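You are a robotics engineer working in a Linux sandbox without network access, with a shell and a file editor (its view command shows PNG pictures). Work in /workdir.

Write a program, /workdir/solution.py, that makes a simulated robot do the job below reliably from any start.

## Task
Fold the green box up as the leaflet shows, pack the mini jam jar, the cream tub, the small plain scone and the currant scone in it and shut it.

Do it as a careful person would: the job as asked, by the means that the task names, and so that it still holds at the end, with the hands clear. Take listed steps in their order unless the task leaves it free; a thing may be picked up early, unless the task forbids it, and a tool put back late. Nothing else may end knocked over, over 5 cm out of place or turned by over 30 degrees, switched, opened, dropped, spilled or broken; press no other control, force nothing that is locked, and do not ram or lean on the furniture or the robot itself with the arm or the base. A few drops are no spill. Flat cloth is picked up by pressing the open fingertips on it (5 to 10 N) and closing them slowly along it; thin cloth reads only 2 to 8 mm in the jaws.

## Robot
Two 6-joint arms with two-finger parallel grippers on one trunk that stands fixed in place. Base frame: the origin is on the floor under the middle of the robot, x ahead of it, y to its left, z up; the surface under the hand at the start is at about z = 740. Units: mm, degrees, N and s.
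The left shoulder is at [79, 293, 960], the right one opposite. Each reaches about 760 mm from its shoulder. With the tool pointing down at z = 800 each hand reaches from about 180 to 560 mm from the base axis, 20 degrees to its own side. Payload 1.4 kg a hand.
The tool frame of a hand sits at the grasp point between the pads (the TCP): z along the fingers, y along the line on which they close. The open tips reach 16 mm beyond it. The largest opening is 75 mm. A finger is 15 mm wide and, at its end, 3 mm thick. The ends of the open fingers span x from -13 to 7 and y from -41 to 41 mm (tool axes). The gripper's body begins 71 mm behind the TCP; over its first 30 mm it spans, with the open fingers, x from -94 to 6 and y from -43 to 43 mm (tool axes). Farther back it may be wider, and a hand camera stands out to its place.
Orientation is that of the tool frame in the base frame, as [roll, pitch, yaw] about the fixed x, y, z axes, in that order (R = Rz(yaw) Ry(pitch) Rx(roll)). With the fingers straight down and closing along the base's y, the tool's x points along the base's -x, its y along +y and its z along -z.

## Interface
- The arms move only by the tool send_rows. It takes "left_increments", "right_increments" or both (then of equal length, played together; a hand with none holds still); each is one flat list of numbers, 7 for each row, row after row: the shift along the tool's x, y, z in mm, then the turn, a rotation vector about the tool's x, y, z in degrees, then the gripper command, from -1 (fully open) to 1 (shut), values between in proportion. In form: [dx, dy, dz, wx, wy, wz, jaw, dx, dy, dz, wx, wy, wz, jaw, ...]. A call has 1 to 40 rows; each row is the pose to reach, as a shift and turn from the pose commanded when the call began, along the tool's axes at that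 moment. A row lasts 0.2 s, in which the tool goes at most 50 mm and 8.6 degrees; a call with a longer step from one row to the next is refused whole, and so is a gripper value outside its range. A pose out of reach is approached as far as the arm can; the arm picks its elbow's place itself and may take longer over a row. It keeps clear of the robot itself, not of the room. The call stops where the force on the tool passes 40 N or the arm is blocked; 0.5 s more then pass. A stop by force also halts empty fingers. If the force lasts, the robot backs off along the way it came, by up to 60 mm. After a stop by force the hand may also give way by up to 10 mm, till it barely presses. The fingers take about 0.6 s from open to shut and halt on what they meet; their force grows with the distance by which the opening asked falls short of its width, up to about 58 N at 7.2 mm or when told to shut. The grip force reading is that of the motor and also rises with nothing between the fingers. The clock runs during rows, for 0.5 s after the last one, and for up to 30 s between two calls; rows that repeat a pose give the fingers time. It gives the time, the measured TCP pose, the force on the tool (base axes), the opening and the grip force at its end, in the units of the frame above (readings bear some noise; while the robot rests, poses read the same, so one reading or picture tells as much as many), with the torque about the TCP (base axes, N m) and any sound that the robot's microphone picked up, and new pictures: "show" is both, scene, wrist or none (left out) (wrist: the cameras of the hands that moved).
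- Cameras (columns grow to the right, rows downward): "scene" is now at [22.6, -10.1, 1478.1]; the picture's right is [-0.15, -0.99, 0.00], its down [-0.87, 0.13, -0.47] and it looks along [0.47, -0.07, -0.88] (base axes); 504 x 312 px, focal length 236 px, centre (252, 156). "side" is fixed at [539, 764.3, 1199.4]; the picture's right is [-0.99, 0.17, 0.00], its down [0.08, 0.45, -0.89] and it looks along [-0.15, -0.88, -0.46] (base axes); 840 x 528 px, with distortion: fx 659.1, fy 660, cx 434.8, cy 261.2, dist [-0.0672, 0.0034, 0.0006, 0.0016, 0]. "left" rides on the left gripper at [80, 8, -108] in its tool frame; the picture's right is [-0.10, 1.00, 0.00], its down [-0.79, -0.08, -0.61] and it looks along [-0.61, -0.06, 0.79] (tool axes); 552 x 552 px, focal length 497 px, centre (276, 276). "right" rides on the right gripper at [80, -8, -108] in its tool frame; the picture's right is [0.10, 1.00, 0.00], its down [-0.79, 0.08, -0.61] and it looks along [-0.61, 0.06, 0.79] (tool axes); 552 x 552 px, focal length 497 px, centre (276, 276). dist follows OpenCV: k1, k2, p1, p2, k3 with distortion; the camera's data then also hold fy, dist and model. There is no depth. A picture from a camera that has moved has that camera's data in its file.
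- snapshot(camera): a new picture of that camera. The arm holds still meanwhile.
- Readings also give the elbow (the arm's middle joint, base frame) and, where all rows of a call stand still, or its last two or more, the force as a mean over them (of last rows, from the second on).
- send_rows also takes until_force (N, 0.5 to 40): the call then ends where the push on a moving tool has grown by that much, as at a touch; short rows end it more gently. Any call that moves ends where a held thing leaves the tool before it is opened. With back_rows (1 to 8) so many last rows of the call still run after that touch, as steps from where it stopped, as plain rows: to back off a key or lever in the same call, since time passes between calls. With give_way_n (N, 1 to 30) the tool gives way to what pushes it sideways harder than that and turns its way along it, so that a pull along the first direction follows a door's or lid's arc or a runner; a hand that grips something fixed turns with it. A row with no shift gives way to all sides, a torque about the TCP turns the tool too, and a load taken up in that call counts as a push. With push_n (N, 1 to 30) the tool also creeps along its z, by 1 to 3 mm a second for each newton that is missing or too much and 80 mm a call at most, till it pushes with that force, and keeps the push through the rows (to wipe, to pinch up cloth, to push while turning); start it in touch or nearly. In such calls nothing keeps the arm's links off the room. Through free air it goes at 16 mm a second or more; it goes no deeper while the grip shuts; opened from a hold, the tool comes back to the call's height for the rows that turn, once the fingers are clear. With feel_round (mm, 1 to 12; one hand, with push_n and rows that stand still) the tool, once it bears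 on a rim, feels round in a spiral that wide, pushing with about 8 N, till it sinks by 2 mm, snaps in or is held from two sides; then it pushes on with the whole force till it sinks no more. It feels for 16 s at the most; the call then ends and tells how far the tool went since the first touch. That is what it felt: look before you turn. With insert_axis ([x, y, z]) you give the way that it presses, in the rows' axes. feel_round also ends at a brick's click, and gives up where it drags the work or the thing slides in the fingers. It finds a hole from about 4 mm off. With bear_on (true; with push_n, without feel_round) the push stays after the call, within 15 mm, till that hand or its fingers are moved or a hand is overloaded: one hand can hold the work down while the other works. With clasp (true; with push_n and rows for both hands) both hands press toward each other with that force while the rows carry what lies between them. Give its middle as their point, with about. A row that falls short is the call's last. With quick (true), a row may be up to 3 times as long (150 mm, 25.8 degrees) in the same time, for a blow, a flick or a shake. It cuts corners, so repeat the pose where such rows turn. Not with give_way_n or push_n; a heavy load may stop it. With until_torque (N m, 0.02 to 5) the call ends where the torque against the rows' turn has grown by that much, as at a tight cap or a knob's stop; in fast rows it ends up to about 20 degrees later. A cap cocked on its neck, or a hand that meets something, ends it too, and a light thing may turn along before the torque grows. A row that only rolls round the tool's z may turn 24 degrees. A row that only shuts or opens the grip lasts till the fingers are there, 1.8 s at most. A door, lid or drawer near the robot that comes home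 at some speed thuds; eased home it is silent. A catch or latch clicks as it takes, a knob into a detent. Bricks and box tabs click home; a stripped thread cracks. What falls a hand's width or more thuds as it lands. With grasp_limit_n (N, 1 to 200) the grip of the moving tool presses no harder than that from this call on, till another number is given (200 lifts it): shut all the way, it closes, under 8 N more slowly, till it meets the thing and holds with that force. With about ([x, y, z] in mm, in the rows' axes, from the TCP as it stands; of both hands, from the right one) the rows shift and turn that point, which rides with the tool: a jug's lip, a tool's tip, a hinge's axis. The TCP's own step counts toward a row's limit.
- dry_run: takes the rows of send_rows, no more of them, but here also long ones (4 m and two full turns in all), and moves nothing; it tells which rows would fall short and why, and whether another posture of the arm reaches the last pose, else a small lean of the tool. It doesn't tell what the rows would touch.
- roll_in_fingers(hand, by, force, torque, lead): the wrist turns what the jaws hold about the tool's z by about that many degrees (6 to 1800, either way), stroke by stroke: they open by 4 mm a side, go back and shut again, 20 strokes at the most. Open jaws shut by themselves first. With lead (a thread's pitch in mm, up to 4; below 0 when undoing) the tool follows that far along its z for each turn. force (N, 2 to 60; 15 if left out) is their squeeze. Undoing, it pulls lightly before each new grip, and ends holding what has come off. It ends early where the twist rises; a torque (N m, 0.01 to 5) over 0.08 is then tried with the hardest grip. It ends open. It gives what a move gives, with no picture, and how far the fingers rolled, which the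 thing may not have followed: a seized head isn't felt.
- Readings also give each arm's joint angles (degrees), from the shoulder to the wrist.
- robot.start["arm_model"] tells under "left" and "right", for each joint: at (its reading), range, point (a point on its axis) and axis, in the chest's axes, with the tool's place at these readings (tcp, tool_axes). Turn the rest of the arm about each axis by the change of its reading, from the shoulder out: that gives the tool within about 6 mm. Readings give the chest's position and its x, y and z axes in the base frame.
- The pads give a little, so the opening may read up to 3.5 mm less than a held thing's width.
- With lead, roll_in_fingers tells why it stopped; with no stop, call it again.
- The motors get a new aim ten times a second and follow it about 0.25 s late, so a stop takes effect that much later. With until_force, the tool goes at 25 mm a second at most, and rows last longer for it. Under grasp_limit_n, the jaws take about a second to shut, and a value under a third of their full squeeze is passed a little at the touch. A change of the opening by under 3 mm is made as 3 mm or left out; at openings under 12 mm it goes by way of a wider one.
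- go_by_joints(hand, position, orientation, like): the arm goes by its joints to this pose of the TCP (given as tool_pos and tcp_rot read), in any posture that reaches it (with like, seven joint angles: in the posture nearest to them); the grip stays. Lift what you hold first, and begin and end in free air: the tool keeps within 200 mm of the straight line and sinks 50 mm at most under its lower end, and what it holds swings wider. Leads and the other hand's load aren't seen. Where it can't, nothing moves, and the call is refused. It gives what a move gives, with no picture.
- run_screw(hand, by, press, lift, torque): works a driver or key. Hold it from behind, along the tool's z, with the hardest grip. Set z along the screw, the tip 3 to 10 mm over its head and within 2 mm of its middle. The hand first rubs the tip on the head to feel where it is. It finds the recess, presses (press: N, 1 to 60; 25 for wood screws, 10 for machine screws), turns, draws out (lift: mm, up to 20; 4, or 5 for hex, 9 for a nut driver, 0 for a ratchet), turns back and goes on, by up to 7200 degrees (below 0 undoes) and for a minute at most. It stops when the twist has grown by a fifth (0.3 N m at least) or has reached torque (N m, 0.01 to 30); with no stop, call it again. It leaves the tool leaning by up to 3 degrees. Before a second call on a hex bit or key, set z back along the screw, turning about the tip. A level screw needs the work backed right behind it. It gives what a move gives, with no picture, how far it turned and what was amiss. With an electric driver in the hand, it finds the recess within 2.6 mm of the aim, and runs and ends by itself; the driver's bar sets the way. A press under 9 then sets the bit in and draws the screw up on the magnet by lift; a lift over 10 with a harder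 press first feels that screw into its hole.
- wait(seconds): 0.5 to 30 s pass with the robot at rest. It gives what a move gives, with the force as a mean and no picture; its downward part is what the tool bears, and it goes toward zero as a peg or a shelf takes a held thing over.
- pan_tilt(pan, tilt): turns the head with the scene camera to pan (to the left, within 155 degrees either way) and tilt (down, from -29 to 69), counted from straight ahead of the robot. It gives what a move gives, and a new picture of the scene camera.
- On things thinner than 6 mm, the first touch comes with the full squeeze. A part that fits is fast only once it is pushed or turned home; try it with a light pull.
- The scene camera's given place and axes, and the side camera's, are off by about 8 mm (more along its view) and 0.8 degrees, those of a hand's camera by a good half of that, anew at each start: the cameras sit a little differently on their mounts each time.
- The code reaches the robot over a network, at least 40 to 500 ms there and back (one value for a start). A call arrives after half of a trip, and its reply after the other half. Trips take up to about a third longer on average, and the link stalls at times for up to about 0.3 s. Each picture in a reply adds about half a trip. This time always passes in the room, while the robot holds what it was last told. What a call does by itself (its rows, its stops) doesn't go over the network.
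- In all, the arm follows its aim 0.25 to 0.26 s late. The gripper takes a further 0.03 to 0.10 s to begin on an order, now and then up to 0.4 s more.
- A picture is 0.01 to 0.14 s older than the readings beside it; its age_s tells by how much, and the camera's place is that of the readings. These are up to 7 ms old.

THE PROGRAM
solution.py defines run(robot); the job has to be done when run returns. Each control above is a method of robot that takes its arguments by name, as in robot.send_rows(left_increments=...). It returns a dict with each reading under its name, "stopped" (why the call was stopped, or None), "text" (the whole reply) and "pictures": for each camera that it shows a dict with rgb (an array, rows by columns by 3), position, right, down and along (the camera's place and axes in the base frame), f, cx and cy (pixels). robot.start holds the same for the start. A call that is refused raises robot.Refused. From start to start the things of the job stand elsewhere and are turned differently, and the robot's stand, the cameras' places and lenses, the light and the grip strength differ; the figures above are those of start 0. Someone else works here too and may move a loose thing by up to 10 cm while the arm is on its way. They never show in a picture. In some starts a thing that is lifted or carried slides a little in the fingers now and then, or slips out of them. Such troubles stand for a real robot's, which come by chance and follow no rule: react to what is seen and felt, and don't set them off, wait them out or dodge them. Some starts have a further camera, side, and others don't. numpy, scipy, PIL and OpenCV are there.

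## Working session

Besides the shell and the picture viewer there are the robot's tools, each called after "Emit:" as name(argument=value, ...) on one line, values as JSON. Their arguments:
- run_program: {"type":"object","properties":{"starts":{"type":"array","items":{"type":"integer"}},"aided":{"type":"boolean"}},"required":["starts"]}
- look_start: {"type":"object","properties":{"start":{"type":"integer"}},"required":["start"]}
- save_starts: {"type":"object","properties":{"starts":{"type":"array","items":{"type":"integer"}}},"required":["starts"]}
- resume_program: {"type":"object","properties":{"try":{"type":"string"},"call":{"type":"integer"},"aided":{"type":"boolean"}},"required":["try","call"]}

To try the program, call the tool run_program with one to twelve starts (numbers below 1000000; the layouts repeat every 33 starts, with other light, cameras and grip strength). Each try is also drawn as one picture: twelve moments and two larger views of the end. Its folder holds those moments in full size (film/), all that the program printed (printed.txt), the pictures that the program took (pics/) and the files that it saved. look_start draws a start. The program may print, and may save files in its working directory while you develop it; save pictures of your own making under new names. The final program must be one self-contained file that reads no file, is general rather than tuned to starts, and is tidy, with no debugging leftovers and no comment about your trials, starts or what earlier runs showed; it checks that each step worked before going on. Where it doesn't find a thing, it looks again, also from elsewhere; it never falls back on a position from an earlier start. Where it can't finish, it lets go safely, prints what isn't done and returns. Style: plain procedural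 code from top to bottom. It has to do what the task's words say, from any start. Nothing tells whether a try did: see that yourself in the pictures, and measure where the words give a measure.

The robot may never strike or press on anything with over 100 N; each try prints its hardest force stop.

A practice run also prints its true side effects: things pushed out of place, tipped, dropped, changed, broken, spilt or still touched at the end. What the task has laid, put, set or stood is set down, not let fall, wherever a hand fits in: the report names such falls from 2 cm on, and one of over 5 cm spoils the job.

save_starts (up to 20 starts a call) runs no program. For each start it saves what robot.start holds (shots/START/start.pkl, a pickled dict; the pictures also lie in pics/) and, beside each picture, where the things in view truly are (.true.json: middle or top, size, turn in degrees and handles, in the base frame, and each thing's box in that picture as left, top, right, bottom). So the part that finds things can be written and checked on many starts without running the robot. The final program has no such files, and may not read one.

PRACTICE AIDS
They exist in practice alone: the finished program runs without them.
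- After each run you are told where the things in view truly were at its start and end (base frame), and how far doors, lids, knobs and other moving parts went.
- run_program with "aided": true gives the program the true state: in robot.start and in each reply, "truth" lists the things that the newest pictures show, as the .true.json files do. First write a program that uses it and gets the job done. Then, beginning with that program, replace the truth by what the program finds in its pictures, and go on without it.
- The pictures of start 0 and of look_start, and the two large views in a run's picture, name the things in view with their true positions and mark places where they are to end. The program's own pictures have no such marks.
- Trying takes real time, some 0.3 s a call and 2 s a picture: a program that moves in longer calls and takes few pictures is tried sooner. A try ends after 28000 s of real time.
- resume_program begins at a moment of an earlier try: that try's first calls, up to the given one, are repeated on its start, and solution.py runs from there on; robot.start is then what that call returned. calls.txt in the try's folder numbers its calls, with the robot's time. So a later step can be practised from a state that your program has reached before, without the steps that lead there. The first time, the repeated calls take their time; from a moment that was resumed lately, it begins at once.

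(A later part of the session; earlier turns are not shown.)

```bash
cd /workdir; cat src/a_base.py src/b_model.py
```

```text
"""Fold the flat mailer box, pack the four cream-tea things in it and shut it.

Lengths are in mm and angles in degrees. The work is done in the table frame: x to the robot's
right, y ahead of it, z up from the table top. The box frame has its origin in the middle of the
box's floor, x toward its right side wall and y toward its lid.
"""
from types import SimpleNamespace

import cv2
import numpy as np
from scipy import ndimage
from scipy.spatial.transform import Rotation

HANDS = ("left", "right")
SIDE = {"left": -1, "right": 1}
OTHER = {"left": "right", "right": "left"}
TABLE_AXES = np.array([[0.0, -1, 0], [1, 0, 0], [0, 0, 1]])
TABLE_ORIGIN = np.array([0.0, 0, 740])
X, Y, Z = np.eye(3)

S = SimpleNamespace()


class Failed(Exception):
    """A step could not be done."""


def turn(vector):
    """Rotation matrix of a rotation vector."""
    return cv2.Rodrigues(np.radians(np.array(vector, float)))[0]


def turn_vector(matrix):
    return Rotation.from_matrix(matrix).as_rotvec(degrees=True)


def turned(point, angle):
    """A point of the plane, turned about the origin."""
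    return np.asarray(point, float) @ turn(Z * angle)[:2, :2].T


def sin(angle):
    return np.sin(np.radians(angle))


def cos(angle):
    return np.cos(np.radians(angle))


def wrap(angle):
    return (angle + 180) % 360 - 180


# ---------------------------------------------------------------- the blank

CARD = 3.0
WALL_Y, WALL_HIGH, LID_Y, TUCK_Y = 61.5, 65.8, 127.3, 247.5
EAR_X, SIDE_X, TOP_X, INNER_X, EDGE_X, WING_X = 99.6, 103.3, 169.3, 176.0, 237.9, 91.3


def mirrored(outline, x=-1, y=1):
    return [(x * a, y * b) for a, b in reversed(outline)]


def whole(half, x=-1, y=1):
    return half + mirrored(half, x, y)


def make_panels():
    """Name -> parent, a point and the axis of its crease, and its outline on the flat blank."""
    ear = [(EAR_X, 64.2), (151, 64.2), (155.4, 68), (155.4, 110), (128, 123.3), (EAR_X, 125)]
    wing = [(WING_X, 129.5), (105, 133), (117, 140.3), (132, 156), (147.4, 181), (147.4, 221),
            (WING_X, 240)]
    tuck = [(87, TUCK_Y), (87, 288), (84, 297.5), (77, 304.5), (67, 307.8)]
    front = [(0, -117), (7, -119), (10.5, -127), (EAR_X, -127), (EAR_X, -WALL_Y)]
    panels = {
        "floor": (None, (0, WALL_Y), -X, whole([(SIDE_X, -WALL_Y), (SIDE_X, WALL_Y)])),
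        "front": ("floor", (0, -WALL_Y), -X, front + mirrored(front[1:])),
        "back": ("floor", (0, WALL_Y), X, whole([(EAR_X, WALL_Y), (EAR_X, LID_Y)])),
        "lid": ("back", (0, LID_Y), X, whole([(WING_X, LID_Y), (WING_X, TUCK_Y)])),
        "tuck": ("lid", (0, TUCK_Y), X, whole(tuck)),
    }
    for hand, s in SIDE.items():
        for name, parent, x, outline in (
                ("outer", "floor", SIDE_X, whole([(SIDE_X, -62.5), (TOP_X, -62.5)], 1, -1)),
                ("top", hand + " outer", TOP_X, whole([(TOP_X, -59), (INNER_X, -58.7)], 1, -1)),
                ("inner", hand + " top", INNER_X, whole([(INNER_X, -58.7), (EDGE_X, -55.8)], 1, -1)),
                ("front ear", "front", EAR_X, mirrored(ear, 1, -1)),
                ("back ear", "back", EAR_X, ear),
                ("wing", "lid", WING_X, wing)):
            panels[f"{hand} {name}"] = (parent, (s * x, 0), -s * Y,
                                        outline if s > 0 else mirrored(outline))
    return panels


PANELS = make_panels()
NAMES = list(PANELS)
SLOTS = [[(x, y), (x, y + 25.5), (x + 5.5, y + 25.5), (x + 5.5, y)]
         for x in (-98.5, 93) for y in (-45, 19.5)]


def make_blank_map():
    """Picture of the flat blank, 2 pixels a mm, that holds each panel's number plus one."""
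    image = np.zeros((1300, 1300), np.uint8)
    shapes = [(k + 1, PANELS[name][3]) for k, name in enumerate(NAMES)] + [(0, s) for s in SLOTS]
    for value, outline in shapes:
        cv2.fillPoly(image, [np.int32((np.array(outline) + 325) * 16)], value, shift=3)
    return image


BLANK_MAP = make_blank_map()


def panel_at(points):
    """Number of the panel at each point of the flat blank, -1 where there is none."""
    cell = np.clip(np.round((points[..., :2] + 325) * 2), 0, 1299).astype(int)
    return BLANK_MAP[cell[..., 1], cell[..., 0]].astype(int) - 1


def make_edges():
    """Points along all panels' edges: panel, place, outward normal, and whether the edge is cut."""
    shapes = [(k, PANELS[name][3]) for k, name in enumerate(NAMES)] + [(0, s) for s in SLOTS]
    rows = []
    for k, outline in shapes:
        corners = np.array(outline, float)
        for a, b in zip(corners, np.roll(corners, -1, 0)):
            length = np.linalg.norm(b - a)
            count = int(length / 4.5)
            normal = np.array([b[1] - a[1], a[0] - b[0]]) / length
            rows += [(k, *(a + (b - a) * (i + 0.5) / count), 0, *normal, 0) for i in range(count)]
    rows = np.array(rows)
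    rows = rows[(abs(rows[:, 1]) < EDGE_X - 0.5) | (abs(abs(rows[:, 2]) - 32) > 12)]
    cut = panel_at(rows[:, 1:4] + rows[:, 4:7]) < 0
    return rows[:, 0].astype(int), rows[:, 1:4], rows[:, 4:7], cut


EDGE_PANEL, EDGE_POINT, EDGE_NORMAL, EDGE_CUT = make_edges()

# The estimate is one vector: each arm's errors, the head camera's, the box's place, its creases.
# The floor's "crease" is its tilt against the table: the blank can rock back on its lid.
ARM = {"left": 0, "right": 32}
HEAD = slice(64, 70)
BOX = slice(70, 73)
CREASE = {name: 73 + k for k, name in enumerate(NAMES)}
SIZE = 73 + len(NAMES)


def panel_frames(x):
    """Rotation and shift that take each panel's middle plane from the flat blank to the table."""
    frames = {None: (turn(Z * x[BOX][2]), np.array([*x[BOX][:2], CARD / 2]))}
    for name in NAMES:
        parent, point, axis, _ = PANELS[name]
        point = np.array([*point, 0.0])
        rotation, shift = frames[parent]
        fold = turn(axis * x[CREASE[name]])
        frames[name] = (rotation @ fold, shift + rotation @ (point - fold @ point))
    return np.array([frames[name][0] for name in NAMES]), np.array([frames[name][1] for name in NAMES])


def carries(name, child):
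    """Whether folding the crease of one panel moves the other."""
    return child is not None and (name == child or carries(name, PANELS[child][0]))


CARRIED = {name: np.array([carries(name, child) for child in NAMES]) for name in CREASE}


def crease(name):
    return S.x[CREASE[name]]


def expect(index, value=None, spread=0.0, afresh=False):
    """Tell the estimate that some of its entries may have changed."""
    index = np.atleast_1d(np.arange(SIZE)[index])
    if afresh:
        S.cov[index] = 0
        S.cov[:, index] = 0
    if value is not None:
        S.x[index] = value
    S.cov[index, index] += np.square(spread)


def expect_crease(name, angle, spread):
    expect(CREASE[name], angle, spread, afresh=True)


# ---------------------------------------------------------------- the arms

JOINTS = [0, 1, 3, 4, 5, 6]
STIFFNESS = np.array([80, 80, 80, 10, 10, 10]) * 1000.0
FRICTION_LAG = np.array([0.27, 0.7, 0.57, 0.42, 0.47, 0.42])
SERVO_BIAS = np.array([0, 0, -0.2, 0.05, 0, 0])
BACKLASH = np.array([0.17, 0.05, 0.03, 0.07, 0.04, 0.06])
# Spread of an arm's errors: joint zeros, the six links, the stand's tilt, the camera's mount.
ARM_SPREAD = np.r_[0.8, 0.8, 0.8, 2.2, 1.8, 3, [6] * 3, [2] * 15, 0.4, 0.4, 3.5, 2, 5, [0.3] * 3]
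FINGERS_DOWN = np.array([[0.0, -1, 0], [-1, 0, 0], [0, 0, -1]])


def read_pose(hand):
    place = TABLE_AXES @ (np.array(S.reply[hand + "_tool_pos"]) - TABLE_ORIGIN)
    axes = Rotation.from_euler("xyz", S.reply[hand + "_tcp_rot"], degrees=True).as_matrix()
    return place, TABLE_AXES @ axes


def make_arm(hand):
    model = S.reply["arm_model"][hand]
    chest = np.array(S.reply["chest position"]) - TABLE_ORIGIN
    axes = np.array(model["axis"])[JOINTS] @ TABLE_AXES.T
    points = (np.r_[np.array(model["point"])[JOINTS], [model["tcp"]]] + chest) @ TABLE_AXES.T
    return SimpleNamespace(
        zero=np.array(model["at"])[JOINTS], limits=np.array(model["range"])[JOINTS],
        axes=axes / np.linalg.norm(axes, axis=1)[:, None], links=np.diff(points, axis=0, prepend=0),
        tool=Rotation.from_matrix(TABLE_AXES @ np.array(model["tool_axes"]).T).as_matrix(),
        way=np.zeros(6), mount=None, mounted=False)


def chain(hand, joints, errors=np.zeros(32)):
    """The tool's place and axes at these joint angles, and each joint's point, axis and frame."""
    arm = S.arm[hand]
    frame, place = turn([*errors[24:26], 0]), arm.links[0] + errors[6:9]
    points, axes, frames = [], [], []
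    for i in range(6):
        points.append(place)
        axes.append(frame @ arm.axes[i])
        frame = frame @ turn(arm.axes[i] * (joints[i] + errors[i] - arm.zero[i]))
        frames.append(frame)
        place = place + frame @ (arm.links[i + 1] + (errors[9 + 3 * i:12 + 3 * i] if i < 5 else 0))
    return place, frame @ arm.tool, np.array(points), np.array(axes), frames


def arm_errors(hand, x=None):
    return (S.x if x is None else x)[ARM[hand]:ARM[hand] + 32]


def joint_margin(hand, joints):
    limits = S.arm[hand].limits
    return min((joints - limits[:, 0]).min(), (limits[:, 1] - joints).min())


def solve_joints(hand, place, axes, joints, errors=np.zeros(32)):
    """Joint angles for a tool pose, and how far the nearest one is from its limit."""
    for _ in range(40):
        got_place, got_axes, points, joint_axes, _ = chain(hand, joints, errors)
        miss = np.r_[place - got_place, 3.5 * turn_vector(axes @ got_axes.T)]
        if abs(miss).max() < 0.1:
            return joints, joint_margin(hand, joints)
        slope = np.r_[np.radians(np.cross(joint_axes, got_place - points)).T, 3.5 * joint_axes.T]
        step = np.linalg.solve(slope.T @ slope + 0.005 * np.eye(6), slope.T @ miss)
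        joints = joints + step * min(1, 20 / abs(step).max())
    return joints, -99.0


def read_joints(hand):
    rough = np.array(S.reply[hand + "_joint angles"])[JOINTS]
    return solve_joints(hand, *read_pose(hand), rough)[0]


def link_angles(hand):
    return read_joints(hand) - BACKLASH * S.arm[hand].way


def true_pose(hand):
    return chain(hand, link_angles(hand), arm_errors(hand))[:2]
```

```bash
cd /workdir; cat src/c_move.py
```

```text
# ---------------------------------------------------------------- moving

def pose(x, y, z, yaw=0, lean=(0, 0), gap=0, finger=0, push=(0, 0, 0), bear=0):
    """A hand's pose. At yaw 0 its camera is toward the robot and its jaws close along x; lean tips
    its body toward x and y. The place is that of the middle between the fingertips, or with finger
    1 or -1 that of the inner edge of the fingertip that is on the right or left at yaw 0.
    push is the force in N with which that point is to bear on what it meets there, or with bear the
    point that lies so far up the fingers."""
    return np.array([x, y, z, yaw, *lean, gap, finger, *push, bear], float)


def pose_of(point, axes, gap=0, finger=0, push=(0, 0, 0), bear=0):
    """The pose with the tool's axes as given."""
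    up = -axes[:, 2]
    lean = up[:2] * np.degrees(np.arccos(min(up[2], 1))) / max(np.linalg.norm(up[:2]), 1e-9)
    level = turn([lean[1], -lean[0], 0]) @ axes
    yaw = np.degrees(np.arctan2(level[0, 0], -level[1, 0]))
    return pose(*point, yaw, lean, gap, finger, push, bear)


def changed(p, shift=(0, 0, 0), z=None, gap=None, push=(0, 0, 0)):
    p = p.copy()
    p[:3] += shift
    p[8:11] = push
    p[2], p[6] = p[2] if z is None else z, p[6] if gap is None else gap
    return p


def on_box(p):
    """A pose given in the box frame, in the table frame."""
    x, y, yaw = S.x[BOX]
    return np.r_[turned(p[:2], yaw) + (x, y), p[2], p[3] + yaw, turned(p[4:6], yaw), p[6:8],
                 turned(p[8:10], yaw), p[10:]]


def to_box(point):
    return np.r_[turned(point[:2] - S.x[BOX][:2], -S.x[BOX][2]), point[2:3]]


def tip_offset(p):
    return np.array([2, -p[7] * p[6] / 2, 16])


def tool_pose(p):
    axes = turn([-p[5], p[4], 0]) @ turn(Z * p[3]) @ FINGERS_DOWN
    return p[:3] - axes @ tip_offset(p), axes


def tip(hand):
    """Where the point of the hand that its last pose named has truly got to."""
    place, axes = true_pose(hand)
    return place + axes @ tip_offset(S.arm[hand].goal)


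def joints_for(hand, p, near=None):
    if near is None:
        out = p[:2] - S.arm[hand].links[0][:2]
        heading = -SIDE[hand] * np.degrees(np.arctan2(out[0], out[1]))
        near = np.array([heading, 30, 90, 60, 90, 0.0])
        near[5] = heading - SIDE[hand] * p[3]
    return solve_joints(hand, *tool_pose(p), near, arm_errors(hand))


def reaches(hand, *poses, margin=4):
    return all(joints_for(hand, p)[1] > margin for p in poses)


def call(name, **arguments):
    reply = getattr(S.robot, name)(**arguments)
    S.calls += 1  #DEV
    note_truth(reply)  #DEV
    if "left_tool_pos" in reply:
        S.reply = reply
    return reply


def jump(hand, p):
    """Go by the joints through free air. This also fixes the pose that later rows start from."""
    arm = S.arm[hand]
    joints, margin = joints_for(hand, p)
    if margin < 1:
        raise Failed(f"the {hand} hand does not reach {p[:3].round()}")
    place, axes = chain(hand, joints)[:2]
    angles = Rotation.from_matrix(TABLE_AXES.T @ axes).as_euler("xyz", degrees=True)
    call("go_by_joints", hand=hand, position=(TABLE_AXES.T @ place + TABLE_ORIGIN).tolist(),
         orientation=angles.tolist(), like=np.insert(joints, 2, 0).tolist())
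    arm.way = np.sign(joints - arm.joints)
    arm.command, arm.joints, arm.goal = (place, axes), joints, changed(p, gap=arm.goal[6])


def plan_rows(hand, poses, step, spin):
    """Rows along straight lines through the poses, led so as to make up for the joints' friction."""
    arm = S.arm[hand]
    here, joints, way, rows = arm.goal, arm.joints, arm.way, []
    for there in poses:
        (a, a_axes), (b, b_axes) = tool_pose(here), tool_pose(there)
        swing = np.linalg.norm(turn_vector(b_axes @ a_axes.T))
        length = np.linalg.norm(b - a) + 2.5 * np.linalg.norm(there[8:11] - here[8:11])
        count = int(max(length / step, max(swing, abs(there[3] - here[3])) / spin)) + 1
        for k in range(1, count + 1):
            p = here + (there - here) * k / count
            solved, margin = joints_for(hand, p, joints)
            points, axes = chain(hand, solved, arm_errors(hand))[2:4]
            levers = p[:3] - p[11] * tool_pose(p)[1][:, 2] - points
            solved = solved + np.degrees(np.cross(axes, levers) @ p[8:11] / STIFFNESS)
            if min(margin, joint_margin(hand, solved)) < 1.5:
                raise Failed(f"the {hand} hand does not reach {p[:3].round()}")
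            way, joints = np.clip(way + (solved - joints) / 0.1, -1, 1), solved
            command = chain(hand, joints + SERVO_BIAS + (FRICTION_LAG + BACKLASH) * way)[:2]
            last = rows[-1][0] if rows else arm.command
            shift, swing = command[0] - last[0], turn_vector(command[1] @ last[1].T)
            parts = int(max(np.linalg.norm(shift) / 49, np.linalg.norm(swing) / 8.5)) + 1
            rows += [((last[0] + shift * i / parts, turn(swing * i / parts) @ last[1]), p, joints, way)
                     for i in range(1, parts + 1)]
        here = there
    return rows


def move_both(paths, step=30, spin=6, **options):
    """Play a path for each named hand. Returns False where the robot ended the call early."""
    plans = {hand: plan_rows(hand, poses, step, spin) for hand, poses in paths.items()}
    total = max(map(len, plans.values()))
    for first in range(0, total, 40):
        arguments, last = {}, min(first + 40, total)
        for hand, rows in plans.items():
            arm, numbers = S.arm[hand], []
            place, axes = arm.command
            for k in range(first, last):
                arm.command, arm.goal, arm.joints, arm.way = rows[min(k, len(rows) - 1)]
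                numbers += [*(arm.command[0] - place) @ axes, *turn_vector(axes.T @ arm.command[1]),
                            np.clip(1 - arm.goal[6] / 37.5, -1, 1)]
            arguments[hand + "_increments"] = [float(n) for n in numbers]
        reply = call("send_rows", **arguments, **options)
        if reply["stopped"] or "short" in reply["text"]:
            log("STOP", reply["stopped"], [l for l in reply["text"].split("\n") if "short" in l])  #DEV
            for hand in plans:
                take_stock(hand)
            return False
    note_move(plans)  #DEV
    return True


def move(hand, *poses, **options):
    return move_both({hand: poses}, **options)


def give(hand, way):
    """How many mm the point of the hand yields along a direction for each newton."""
    points, axes = chain(hand, S.arm[hand].joints)[2:4]
    return np.sum((np.cross(axes, here(hand)[:3] - points) @ way) ** 2 / STIFFNESS)


def sweep(hand, pose_at, start, end, rise=0.06, most=16, stride=13):
    """Push a panel round from one angle to another. The arm is soft, so it is told both the place
    and the push, which grows by the rise for each degree and by what the hand still lags.
    Returns the angle reached and the push."""
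    angle, force = start, 0.0
    for _ in range(int((end - start) / stride) + 6):
        goal = min(angle + stride, end)
        p, way = pose_at(goal), (pose_at(goal + 0.5) - pose_at(goal - 0.5))[:3]
        pace = np.linalg.norm(way)
        way, force = way / pace, min(force + rise * (goal - angle), most)
        if not move(hand, changed(p, push=p[8:11] + way * force), step=14):
            break
        lag = (p[:3] - tip(hand)) @ way
        log("sweep", round(goal), "lag", round(lag, 1), "force", round(force, 1), to_box(tip(hand)))  #DEV
        angle, force = goal - lag / pace, np.clip(force + lag / give(hand, way), 0, most)
        if angle > end - 3:
            break
    return angle, force


def take_stock(hand):
    """Take the pose that the arm reads for the one it was last told."""
    arm = S.arm[hand]
    place, axes = true_pose(hand)
    arm.goal = pose_of(place + axes @ tip_offset(arm.goal), axes, *arm.goal[6:8])
    arm.command, arm.joints = read_pose(hand), read_joints(hand)


def here(hand):
    return S.arm[hand].goal.copy()


def set_up(robot):
    S.robot, S.reply = robot, robot.start
    S.calls = 0  #DEV
    S.x = np.zeros(SIZE)
    S.cov = np.diag(np.r_[ARM_SPREAD, ARM_SPREAD, [8] * 3, [0.8] * 3, np.zeros(SIZE - 70)] ** 2)
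    S.arm = {hand: make_arm(hand) for hand in HANDS}
    S.things = {}
    for hand, arm in S.arm.items():
        arm.goal = pose(0, 0, 0, gap=75)
        take_stock(hand)
        place, axes = read_pose(hand)
        eye, view = given_camera(S.reply["pictures"][hand])
        arm.mount = ((eye - place) @ axes, axes.T @ view)
```

```bash
cd /workdir; cat src/d_see.py src/e_find.py
```

```text
# ---------------------------------------------------------------- seeing the box

def given_camera(picture):
    view = Rotation.from_matrix(np.array([picture[k] for k in ("right", "down", "along")]).T)
    return TABLE_AXES @ (np.array(picture["position"]) - TABLE_ORIGIN), TABLE_AXES @ view.as_matrix()


def project(shot, points):
    local = (points - shot.eye) @ shot.view
    return local[..., :2] / np.maximum(local[..., 2:], 1) * shot.f + shot.centre


def rays(shot, pixels):
    flat = (np.asarray(pixels, float) - shot.centre) / shot.f
    return np.concatenate([flat, np.ones_like(flat[..., :1])], -1) @ shot.view.T


def sample(image, pixels, outside=0.0):
    return ndimage.map_coordinates(image, [pixels[..., 1] - 0.5, pixels[..., 0] - 0.5], np.float32,
                                   order=1, cval=outside)


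def aim_camera(shot):
    """Set a picture's camera by the estimate, and how its place and turn depend on the estimate."""
    slope = np.zeros((6, SIZE))
    if shot.camera == "scene":
        shot.eye, shot.view = shot.given[0] + S.x[HEAD][:3], turn(S.x[HEAD][3:]) @ shot.given[1]
        slope[:, HEAD] = np.eye(6)
    else:
        errors, (offset, view) = arm_errors(shot.camera), S.arm[shot.camera].mount
        place, axes, points, joint_axes, frames = chain(shot.camera, shot.joints, errors)
        shot.eye, shot.view = place + axes @ (offset + errors[26:29]), axes @ turn(errors[29:]) @ view
        turns = np.r_[joint_axes, [X, Y]]
        shifts = np.radians(np.cross(turns, shot.eye - np.r_[points, points[:1], points[:1]]))
        own = slope[:, ARM[shot.camera]:ARM[shot.camera] + 32]
        own[:, [0, 1, 2, 3, 4, 5, 24, 25]] = np.c_[shifts, turns].T
        own[:3, 6:24] = np.hstack([np.eye(3), *frames[:5]])
        own[:3, 26:29] = own[3:, 29:] = axes
    shot.slope = slope


def body_spheres(hand, joints, gap):
    """The gripper, its camera, the wrist and the forearm as rows of centre and radius."""
    place, axes, points, _, _ = chain(hand, joints, arm_errors(hand))
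    rods = [((-43, 0, -95), (-43, 0, -175), 31), ((-10, 0, -112), (70, 0, -112), 10),
            ((87, 0, -112), (87, 0, -112), 24)]
    for s in (-1, 1):
        y = s * gap / 2
        rods += [((2, y + s * 2, 11), (0, y + s * 5, -12), 6),
                 ((-4, y + s * 9, -26), (-4, y + s * 12, -50), 12),
                 ((-12, y + s * 4, -2), (-42, y + s * 8, -33), 7),
                 ((-28, y + s * 11, -45), (-84, y + s * 11, -58), 12),
                 ((-10, s * 22, -72), (-80, s * 22, -72), 20)]
    rods = [(place + axes @ a, place + axes @ b, r) for a, b, r in rods]
    wrist = place + axes @ (-43, 0, -168)
    housing = wrist + (points[4] - wrist) * 72 / np.linalg.norm(points[4] - wrist)
    rods += [(wrist, housing, 32), (housing, points[3], 34), (points[3], points[2], 36),
             (points[2], points[1], 36)]
    return np.array([(*c, r) for a, b, r in rods
                     for c in np.linspace(a, b, int(np.linalg.norm(b - a) / r) + 2)])


def cover(shot, mask, spheres):
    depths = (spheres[:, :3] - shot.eye) @ shot.view[:, 2]
    for centre, radius, depth in zip(project(shot, spheres[:, :3]), spheres[:, 3], depths):
        if depth > radius and abs(centre).max() < 3000:
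            stretch = np.sqrt(1 + np.sum(((centre - shot.centre) / shot.f) ** 2))
            cv2.circle(mask, np.int32(centre).tolist(), int(radius * shot.f / depth * stretch), 1, -1)


def robot_mask(shot):
    """Where the robot's own parts hide the table in a picture."""
    mask = np.zeros(shot.rgb.shape[:2], np.uint8)
    for hand in HANDS:
        gap = S.reply[hand + "_finger_gap"]
        if hand != shot.camera:
            cover(shot, mask, body_spheres(hand, link_angles(hand), gap) + (0, 0, 0, 6))
            continue
        place, axes = true_pose(hand)
        parts = [[(8, y, z) for y in (-47, 47) for z in (-64, -80)] + [(-94, -47, -64), (-94, 47, -64)]]
        for s in (-1, 1):
            parts.append([(x, s * (gap / 2 + y), z) for x, thick, z in
                          ((8, 3, 16), (-5, 3, 16), (8, 25, -50), (8, 25, -66), (-94, 25, -50))
                          for y in (0, thick)])
        for part in parts:
            hull = cv2.convexHull(np.int32(project(shot, place + np.array(part) @ axes.T)))
            cv2.fillConvexPoly(mask, hull, 1)
            cv2.polylines(mask, [hull], True, 1, 14 if S.arm[hand].mounted else 50)
    return mask


def take(camera, picture=None):
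    """A new picture with its camera, its greenness and what hides parts of it."""
    picture = picture or call("snapshot", camera=camera)["pictures"][camera]
    shot = SimpleNamespace(camera=camera, rgb=np.asarray(picture["rgb"]), f=picture["f"],
                           centre=np.array([picture["cx"], picture["cy"]]), given=given_camera(picture),
                           joints=None if camera == "scene" else link_angles(camera))
    aim_camera(shot)
    smooth = cv2.GaussianBlur(shot.rgb.astype(np.float32), (0, 0), 0.7) + 4
    red, green, blue = smooth.transpose(2, 0, 1)
    shot.smooth = smooth
    shot.green = np.log(green / np.maximum(red, 0.9 * blue))
    shot.contrast = (green - red) / cv2.GaussianBlur(green, (0, 0), 8)
    shot.hidden = robot_mask(shot)
    return shot


def cast(eye, directions, frames):
    """How many lengths of each direction it is from the eye to each panel's nearer face."""
    rotations, shifts = frames
    starts = np.einsum("ki,kij->kj", eye - shifts, rotations)[:, None]
    ways = directions @ rotations
    reach = (np.sign(starts[..., 2]) * CARD / 2 - starts[..., 2]) / (ways[..., 2] + 1e-9)
    hit = panel_at(starts + ways * reach[..., None]) == np.arange(len(NAMES))[:, None]
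    return np.where(hit & (reach > 0), reach, np.inf)


def visible_edges(shot, frames):
    """The edge points that should show as a border of green: panels, points, pixels, normals."""
    rotations, shifts = frames[0][EDGE_PANEL], frames[1][EDGE_PANEL]
    middle = np.einsum("nij,nj->ni", rotations, EDGE_POINT) + shifts
    outward = np.einsum("nij,nj->ni", rotations, EDGE_NORMAL)
    face = rotations[:, :, 2] * np.sign(np.sum((shot.eye - middle) * rotations[:, :, 2], 1))[:, None]
    points = middle + face * CARD / 2
    pixels = project(shot, points)
    along = project(shot, points + np.cross(face, outward)) - pixels
    normals = along[:, ::-1] * (1, -1) / (np.linalg.norm(along, axis=1)[:, None] + 1e-9)
    spread = np.sum((project(shot, points + outward) - pixels) * normals, 1)
    normals *= np.sign(spread)[:, None]
    cut_width = np.sum((project(shot, points - face * CARD) - pixels) * normals, 1)
    depth = (points - shot.eye) @ shot.view[:, 2]
    keep = (depth > 30) & (abs(spread) * depth > 0.15 * shot.f) & (sample(shot.hidden, pixels, 1) == 0)
    keep = np.flatnonzero(keep)
    open_view = cast(shot.eye, rays(shot, pixels[keep]), frames).min(0) > depth[keep] - 5
    beyond = cast(shot.eye, rays(shot, pixels[keep] + 1.5 * normals[keep]), frames).min(0)
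    keep = keep[open_view & (np.isinf(beyond) | (EDGE_CUT[keep] & (cut_width[keep] > 2.5)))]
    return EDGE_PANEL[keep], points[keep], pixels[keep], normals[keep]


def edge_slopes(shot, x, frames, panels, points, pixels, normals):
    """How far each edge point moves along its normal with the camera, the box and each crease."""
    depth = (points - shot.eye) @ shot.view[:, 2]
    pull = np.c_[normals, -np.sum(normals * (pixels - shot.centre), 1) / shot.f]
    pull = (pull * (shot.f / depth)[:, None]) @ shot.view.T
    columns = [-pull, -np.radians(np.cross(points - shot.eye, pull)), pull[:, :2],
               np.radians(np.cross(points - (*x[BOX][:2], 0), pull))[:, 2:]]
    for k, name in enumerate(NAMES):
        _, point, axis, _ = PANELS[name]
        arm = points - (frames[0][k] @ (*point, 0) + frames[1][k])
        columns.append(np.radians(np.cross(arm, pull) @ (frames[0][k] @ axis)) * CARRIED[name][panels])
    return np.column_stack(columns)


def find_borders(shot, pixels, normals, ranges):
    """How far along its normal from each pixel green ends; nan where it does not within range."""
    steps = np.arange(-int(ranges.max()) - 5, int(ranges.max()) + 6)
    line = pixels[:, None] + normals[:, None] * steps[:, None]
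    green, contrast = sample(shot.green, line, np.nan), sample(shot.contrast, line, np.nan)
    inside = 2 if shot.camera == "scene" else 3
    fits = (green[:, 5 - inside:-5 - inside] > 0.13) & (np.minimum(green[:, 7:-3], green[:, 9:-1]) < 0.11)
    fits &= (sample(shot.hidden, line, 1)[:, 5:-5] == 0) & (abs(steps[5:-5]) <= ranges[:, None])
    drop = np.nan_to_num(contrast[:, 4:-6] - contrast[:, 6:-4])
    best = (drop * fits * (1 - 0.4 * abs(steps[5:-5]) / ranges[:, None])).argmax(1)
    best, rows = np.clip(best, 1, drop.shape[1] - 2), np.arange(len(pixels))
    before, peak, after = (drop[rows, best + k] for k in (-1, 0, 1))
    fine = np.clip((before - after) / np.minimum(2 * (before - 2 * peak + after), -1e-6), -0.5, 0.5)
    return np.where(fits[rows, best] & (peak > 0.04), steps[5:-5][best] + fine, np.nan)


def fit_box(shot, least=0.55):
    """Correct the whole estimate by the box's edges in a picture. Returns for each panel how many
    of its edge points were met and how many should show, or None where the picture does not fit."""
    link = np.r_[shot.slope, np.eye(SIZE)[BOX.start:]]
    jitter = np.zeros(len(link))
    jitter[:6] = [0.2] * 3 + [0.03] * 3 if shot.camera == "scene" else [0.6] * 3 + [0.15] * 3
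    prior = link @ S.cov @ link.T + np.diag(jitter ** 2)
    eye, view, change, unit = shot.eye, shot.view, np.zeros(len(link)), np.eye(len(link))
    for share in (2.5, 2, 1.5, 1, 0.7, 0.45, 0.3, 0.15, 0.07, 0, 0):
        x = np.r_[S.x[:BOX.start], S.x[BOX.start:] + change[6:]]
        shot.eye, shot.view = eye + change[:3], turn(change[3:6]) @ view
        frames = panel_frames(x)
        panels, points, pixels, normals = visible_edges(shot, frames)
        if len(panels) < 15:
            break
        slopes = edge_slopes(shot, x, frames, panels, points, pixels, normals)
        ranges = np.minimum(share * np.sqrt(np.sum(slopes @ prior * slopes, 1)), 40 * share) + 4
        offsets = find_borders(shot, pixels, normals, ranges)
        found = np.isfinite(offsets)
        slopes, ranges, target = slopes[found], ranges[found], offsets[found] + slopes[found] @ change
        for _ in range(4):
            miss = target - slopes @ change
            weights = 1 / (1 + (4 * miss / ranges) ** 2) / (ranges / 2.5) ** 2
            information = slopes.T @ (slopes * weights[:, None])
            pull = np.linalg.solve(unit + information @ prior, slopes.T @ (weights * target))
            change = prior @ pull
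    met = abs(offsets) < 2.5 if len(panels) >= 15 else np.zeros(0, bool)
    show_fit(shot, pixels, met, change, prior)  #DEV
    if met.sum() < max(15, least * len(met)):
        aim_camera(shot)
        return None
    gain = S.cov @ link.T
    S.x = S.x + gain @ pull
    S.cov = S.cov - gain @ np.linalg.solve(unit + information @ prior, information) @ gain.T
    S.cov = (S.cov + S.cov.T) / 2
    return {name: (met[panels == k].sum(), (panels == k).sum()) for k, name in enumerate(NAMES)}


def fit_fingertips(shot):
    """Find where a hand's camera sits from its open fingertips, seen against the green card."""
    hand, half = shot.camera, S.reply[shot.camera + "_finger_gap"] / 2 + 1.2
    offset, view = S.arm[hand].mount
    corners = np.array([(7.5, -half, 16), (7.5, half, 16)])

    def seen(errors):
        local = (corners - offset - errors[:3]) @ turn(errors[3:]) @ view
        return local[:, :2] / local[:, 2:] * shot.f + shot.centre

    index = np.arange(26, 32) + ARM[hand]
    found = []
    for column, row in seen(S.x[index]).astype(int):
        window = shot.green[row - 50:row + 60, column - 45:column + 45]
        level = (np.percentile(window, 80) + np.percentile(window[-20:], 15)) / 2
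        labels = ndimage.label(ndimage.binary_opening(window < level, np.ones((3, 3))))[0]
        finger = labels == np.bincount(labels[-1], minlength=2)[1:].argmax() + 1
        rows, columns = np.nonzero(finger)
        if len(rows) < 200 or rows.min() < 5 or finger[rows.min() + 8].sum() > 22:
            return False
        found.append((column - 44.5 + columns[rows < rows.min() + 4].mean(), row - 50 + rows.min()))
    for _ in range(2):
        slope = np.array([(seen(S.x[index] + e) - seen(S.x[index])).ravel() for e in np.eye(6)]).T
        gain = S.cov[:, index] @ slope.T
        gain = gain @ np.linalg.inv(slope @ gain[index] + 1.5 * np.eye(4))
        S.x = S.x + gain @ (found - seen(S.x[index])).ravel()
        S.cov = S.cov - gain @ slope @ S.cov[index]
    log("fingertips", hand, np.ravel(found), (found - seen(S.x[index])).ravel(), S.x[index])  #DEV
    S.arm[hand].mounted = True
    return True


# ---------------------------------------------------------------- seeing the table

# Radius and height of each kind of thing, the height of its coloured top, and the grip for it.
KINDS = {"jar": (21.5, 42, 38, 20), "tub": (26, 35, 33, 10), "scone": (24.5, 36, 30, 4)}
THINGS = {"jar": "jar", "tub": "tub", "first scone": "scone", "second scone": "scone"}
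# Each thing's place in the box, back row first, and how far the hand has to lean there.
SLOTS_IN_BOX = {"first scone": ((-52, 22), 42), "second scone": ((15, 23), 42),
                "tub": ((50, -21), 24), "jar": ((-19, -23), 24)}
CELL = 4.0
TABLE = np.stack(np.meshgrid(np.arange(-700, 700, CELL), np.arange(100, 900, CELL)), -1)


def disc(radius, cell):
    steps = np.arange(-int(radius / cell) - 1, int(radius / cell) + 2) * cell
    return np.clip((radius - np.hypot(*np.meshgrid(steps, steps))) / cell + 0.5, 0, 1).astype(np.float32)


def summed(image, kernel):
    return cv2.filter2D(np.float32(image), -1, kernel, borderType=cv2.BORDER_CONSTANT)


def plan_view(shot, places, z):
    """A picture laid out at a height: its red and its yellow beyond the wood's, and what shows."""
    pixels = project(shot, np.dstack([places, np.full(places.shape[:2], z)]))
    blur = 2 / (places[0, 1, 0] - places[0, 0, 0])
    red, green, blue = (cv2.GaussianBlur(sample(shot.smooth[..., k], pixels, 100), (0, 0), blur)
                        for k in range(3))
    red, yellow, seen = np.log(red / green), np.log(green / blue), sample(shot.hidden, pixels, 1) == 0
    wood = seen & (red > 0.08) & (red < 0.42) & (yellow > 0.28)
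    tint = (np.median(red[wood]), np.median(yellow[wood])) if wood.mean() > 0.1 else (0.25, 0.5)
    view = SimpleNamespace(red=red - tint[0], yellow=yellow - tint[1], seen=seen)
    view.wood = seen & (abs(view.red + 0.04) < 0.11) & (abs(view.yellow) < 0.15)
    view.card = seen & (sample(shot.green, pixels) > 0.13) & (view.yellow > -0.5)
    return view


def thing_scores(shot, kind, places):
    """How well the top of a thing of this kind fits at each place, up to 1."""
    radius, _, top, _ = KINDS[kind]
    cell = places[0, 1, 0] - places[0, 0, 0]
    view = plan_view(shot, places, top)
    if kind == "tub":
        match = np.clip((-view.red - view.yellow - 0.85) / 0.15, 0, 1)
    elif kind == "jar":
        match = np.clip((view.red - view.yellow - 0.2) / 0.15, 0, 1) * (view.red > -0.06)
    else:
        plain = view.wood & (view.red > -0.06)
        around = summed(view.red * plain, disc(80, cell)) / (summed(plain, disc(80, cell)) + 1)
        match = np.clip((view.red - around - 0.01) / 0.06, 0, 1) * (view.yellow > -0.13) * (view.red < 0.3)
        radius -= 3
    match = match * view.seen
    clutter = view.seen & ~view.wood & (summed(view.card, disc(7, cell)) < 0.5)

    def share(image, inner, outer, least):
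        parts = [summed(a, disc(outer, cell)) - (summed(a, disc(inner, cell)) if inner else 0)
                 for a in (image, view.seen)]
        return parts[0] / np.maximum(parts[1], least * np.pi * (outer ** 2 - inner ** 2) / cell ** 2)

    return (share(match, 0, radius, 0.7) - share(match, radius + 3, radius + 16, 0.5)
            - 0.8 * share(clutter, radius + 22, radius + 50, 0.5))


def spot_things(shot, kind, places, count, least):
    """The best places for so many things of a kind."""
    scores, found = thing_scores(shot, kind, places), []
    while len(found) < count and scores.max() > least:
        best = places[np.unravel_index(scores.argmax(), scores.shape)]
        away = np.linalg.norm(places - best, axis=2)
        weights = np.maximum(scores - 0.85 * scores.max(), 0) * (away < 15)
        found.append(np.tensordot(weights, places) / weights.sum())
        scores[away < 42] = 0
    return found


def find_blank(shot):
    """The place and turn at which the flat blank covers the picture's green best, and how well."""
    view = plan_view(shot, TABLE, CARD)
    green = np.where(view.card, 1.0, -1.0 * view.seen)
    steps = np.arange(-81, 82) * CELL
    square, best = np.stack(np.meshgrid(steps, steps), -1), (0, None)
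    for yaw in range(-180, 180, 3):
        shape = np.float32(panel_at(turned(square, -yaw)) >= 0)
        scores = summed(green, shape) / shape.sum()
        if scores.max() > best[0]:
            best = (scores.max(), (*TABLE[np.unravel_index(scores.argmax(), scores.shape)], yaw))
    return best


def on_blank(places, box, margin):
    """Which cells of the table's map lie within a margin of the flat blank."""
    inside = panel_at(turned(places - box[:2], -box[2])) >= 0
    return ndimage.distance_transform_edt(~inside) * CELL < margin


def map_room(shot):
    """Map how far each place is from the table's edges and from whatever else stands on it."""
    view = plan_view(shot, TABLE, 0)
    free = view.wood | on_blank(TABLE, S.x[BOX], 16)
    for place in S.things.values():
        shadow = shot.eye[:2] + (place - shot.eye[:2]) * shot.eye[2] / (shot.eye[2] - 20)
        free |= np.linalg.norm(TABLE - shadow, axis=2) < 52
    taken = ndimage.binary_opening(~free, np.ones((2, 2)))
    taken = ndimage.binary_closing(np.pad(taken, 9, "edge"), disc(28, CELL) > 0.5)[9:-9, 9:-9]
    S.floor_room = ndimage.distance_transform_edt(~taken) * CELL
    front = int(np.percentile(np.argmax(~taken[:, 100:250], axis=0), 70))
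    S.table_front = TABLE[front, 0, 1]
    taken[:front + 8] = False
    S.air_room = ndimage.distance_transform_edt(~(taken & ~ndimage.binary_dilation(~view.seen))) * CELL


def room(distances, places):
    cells = (np.asarray(places)[..., :2] - TABLE[0, 0]) / CELL
    return ndimage.map_coordinates(distances, [cells[..., 1:], cells[..., :1]], order=1, mode="nearest")[..., 0]
```

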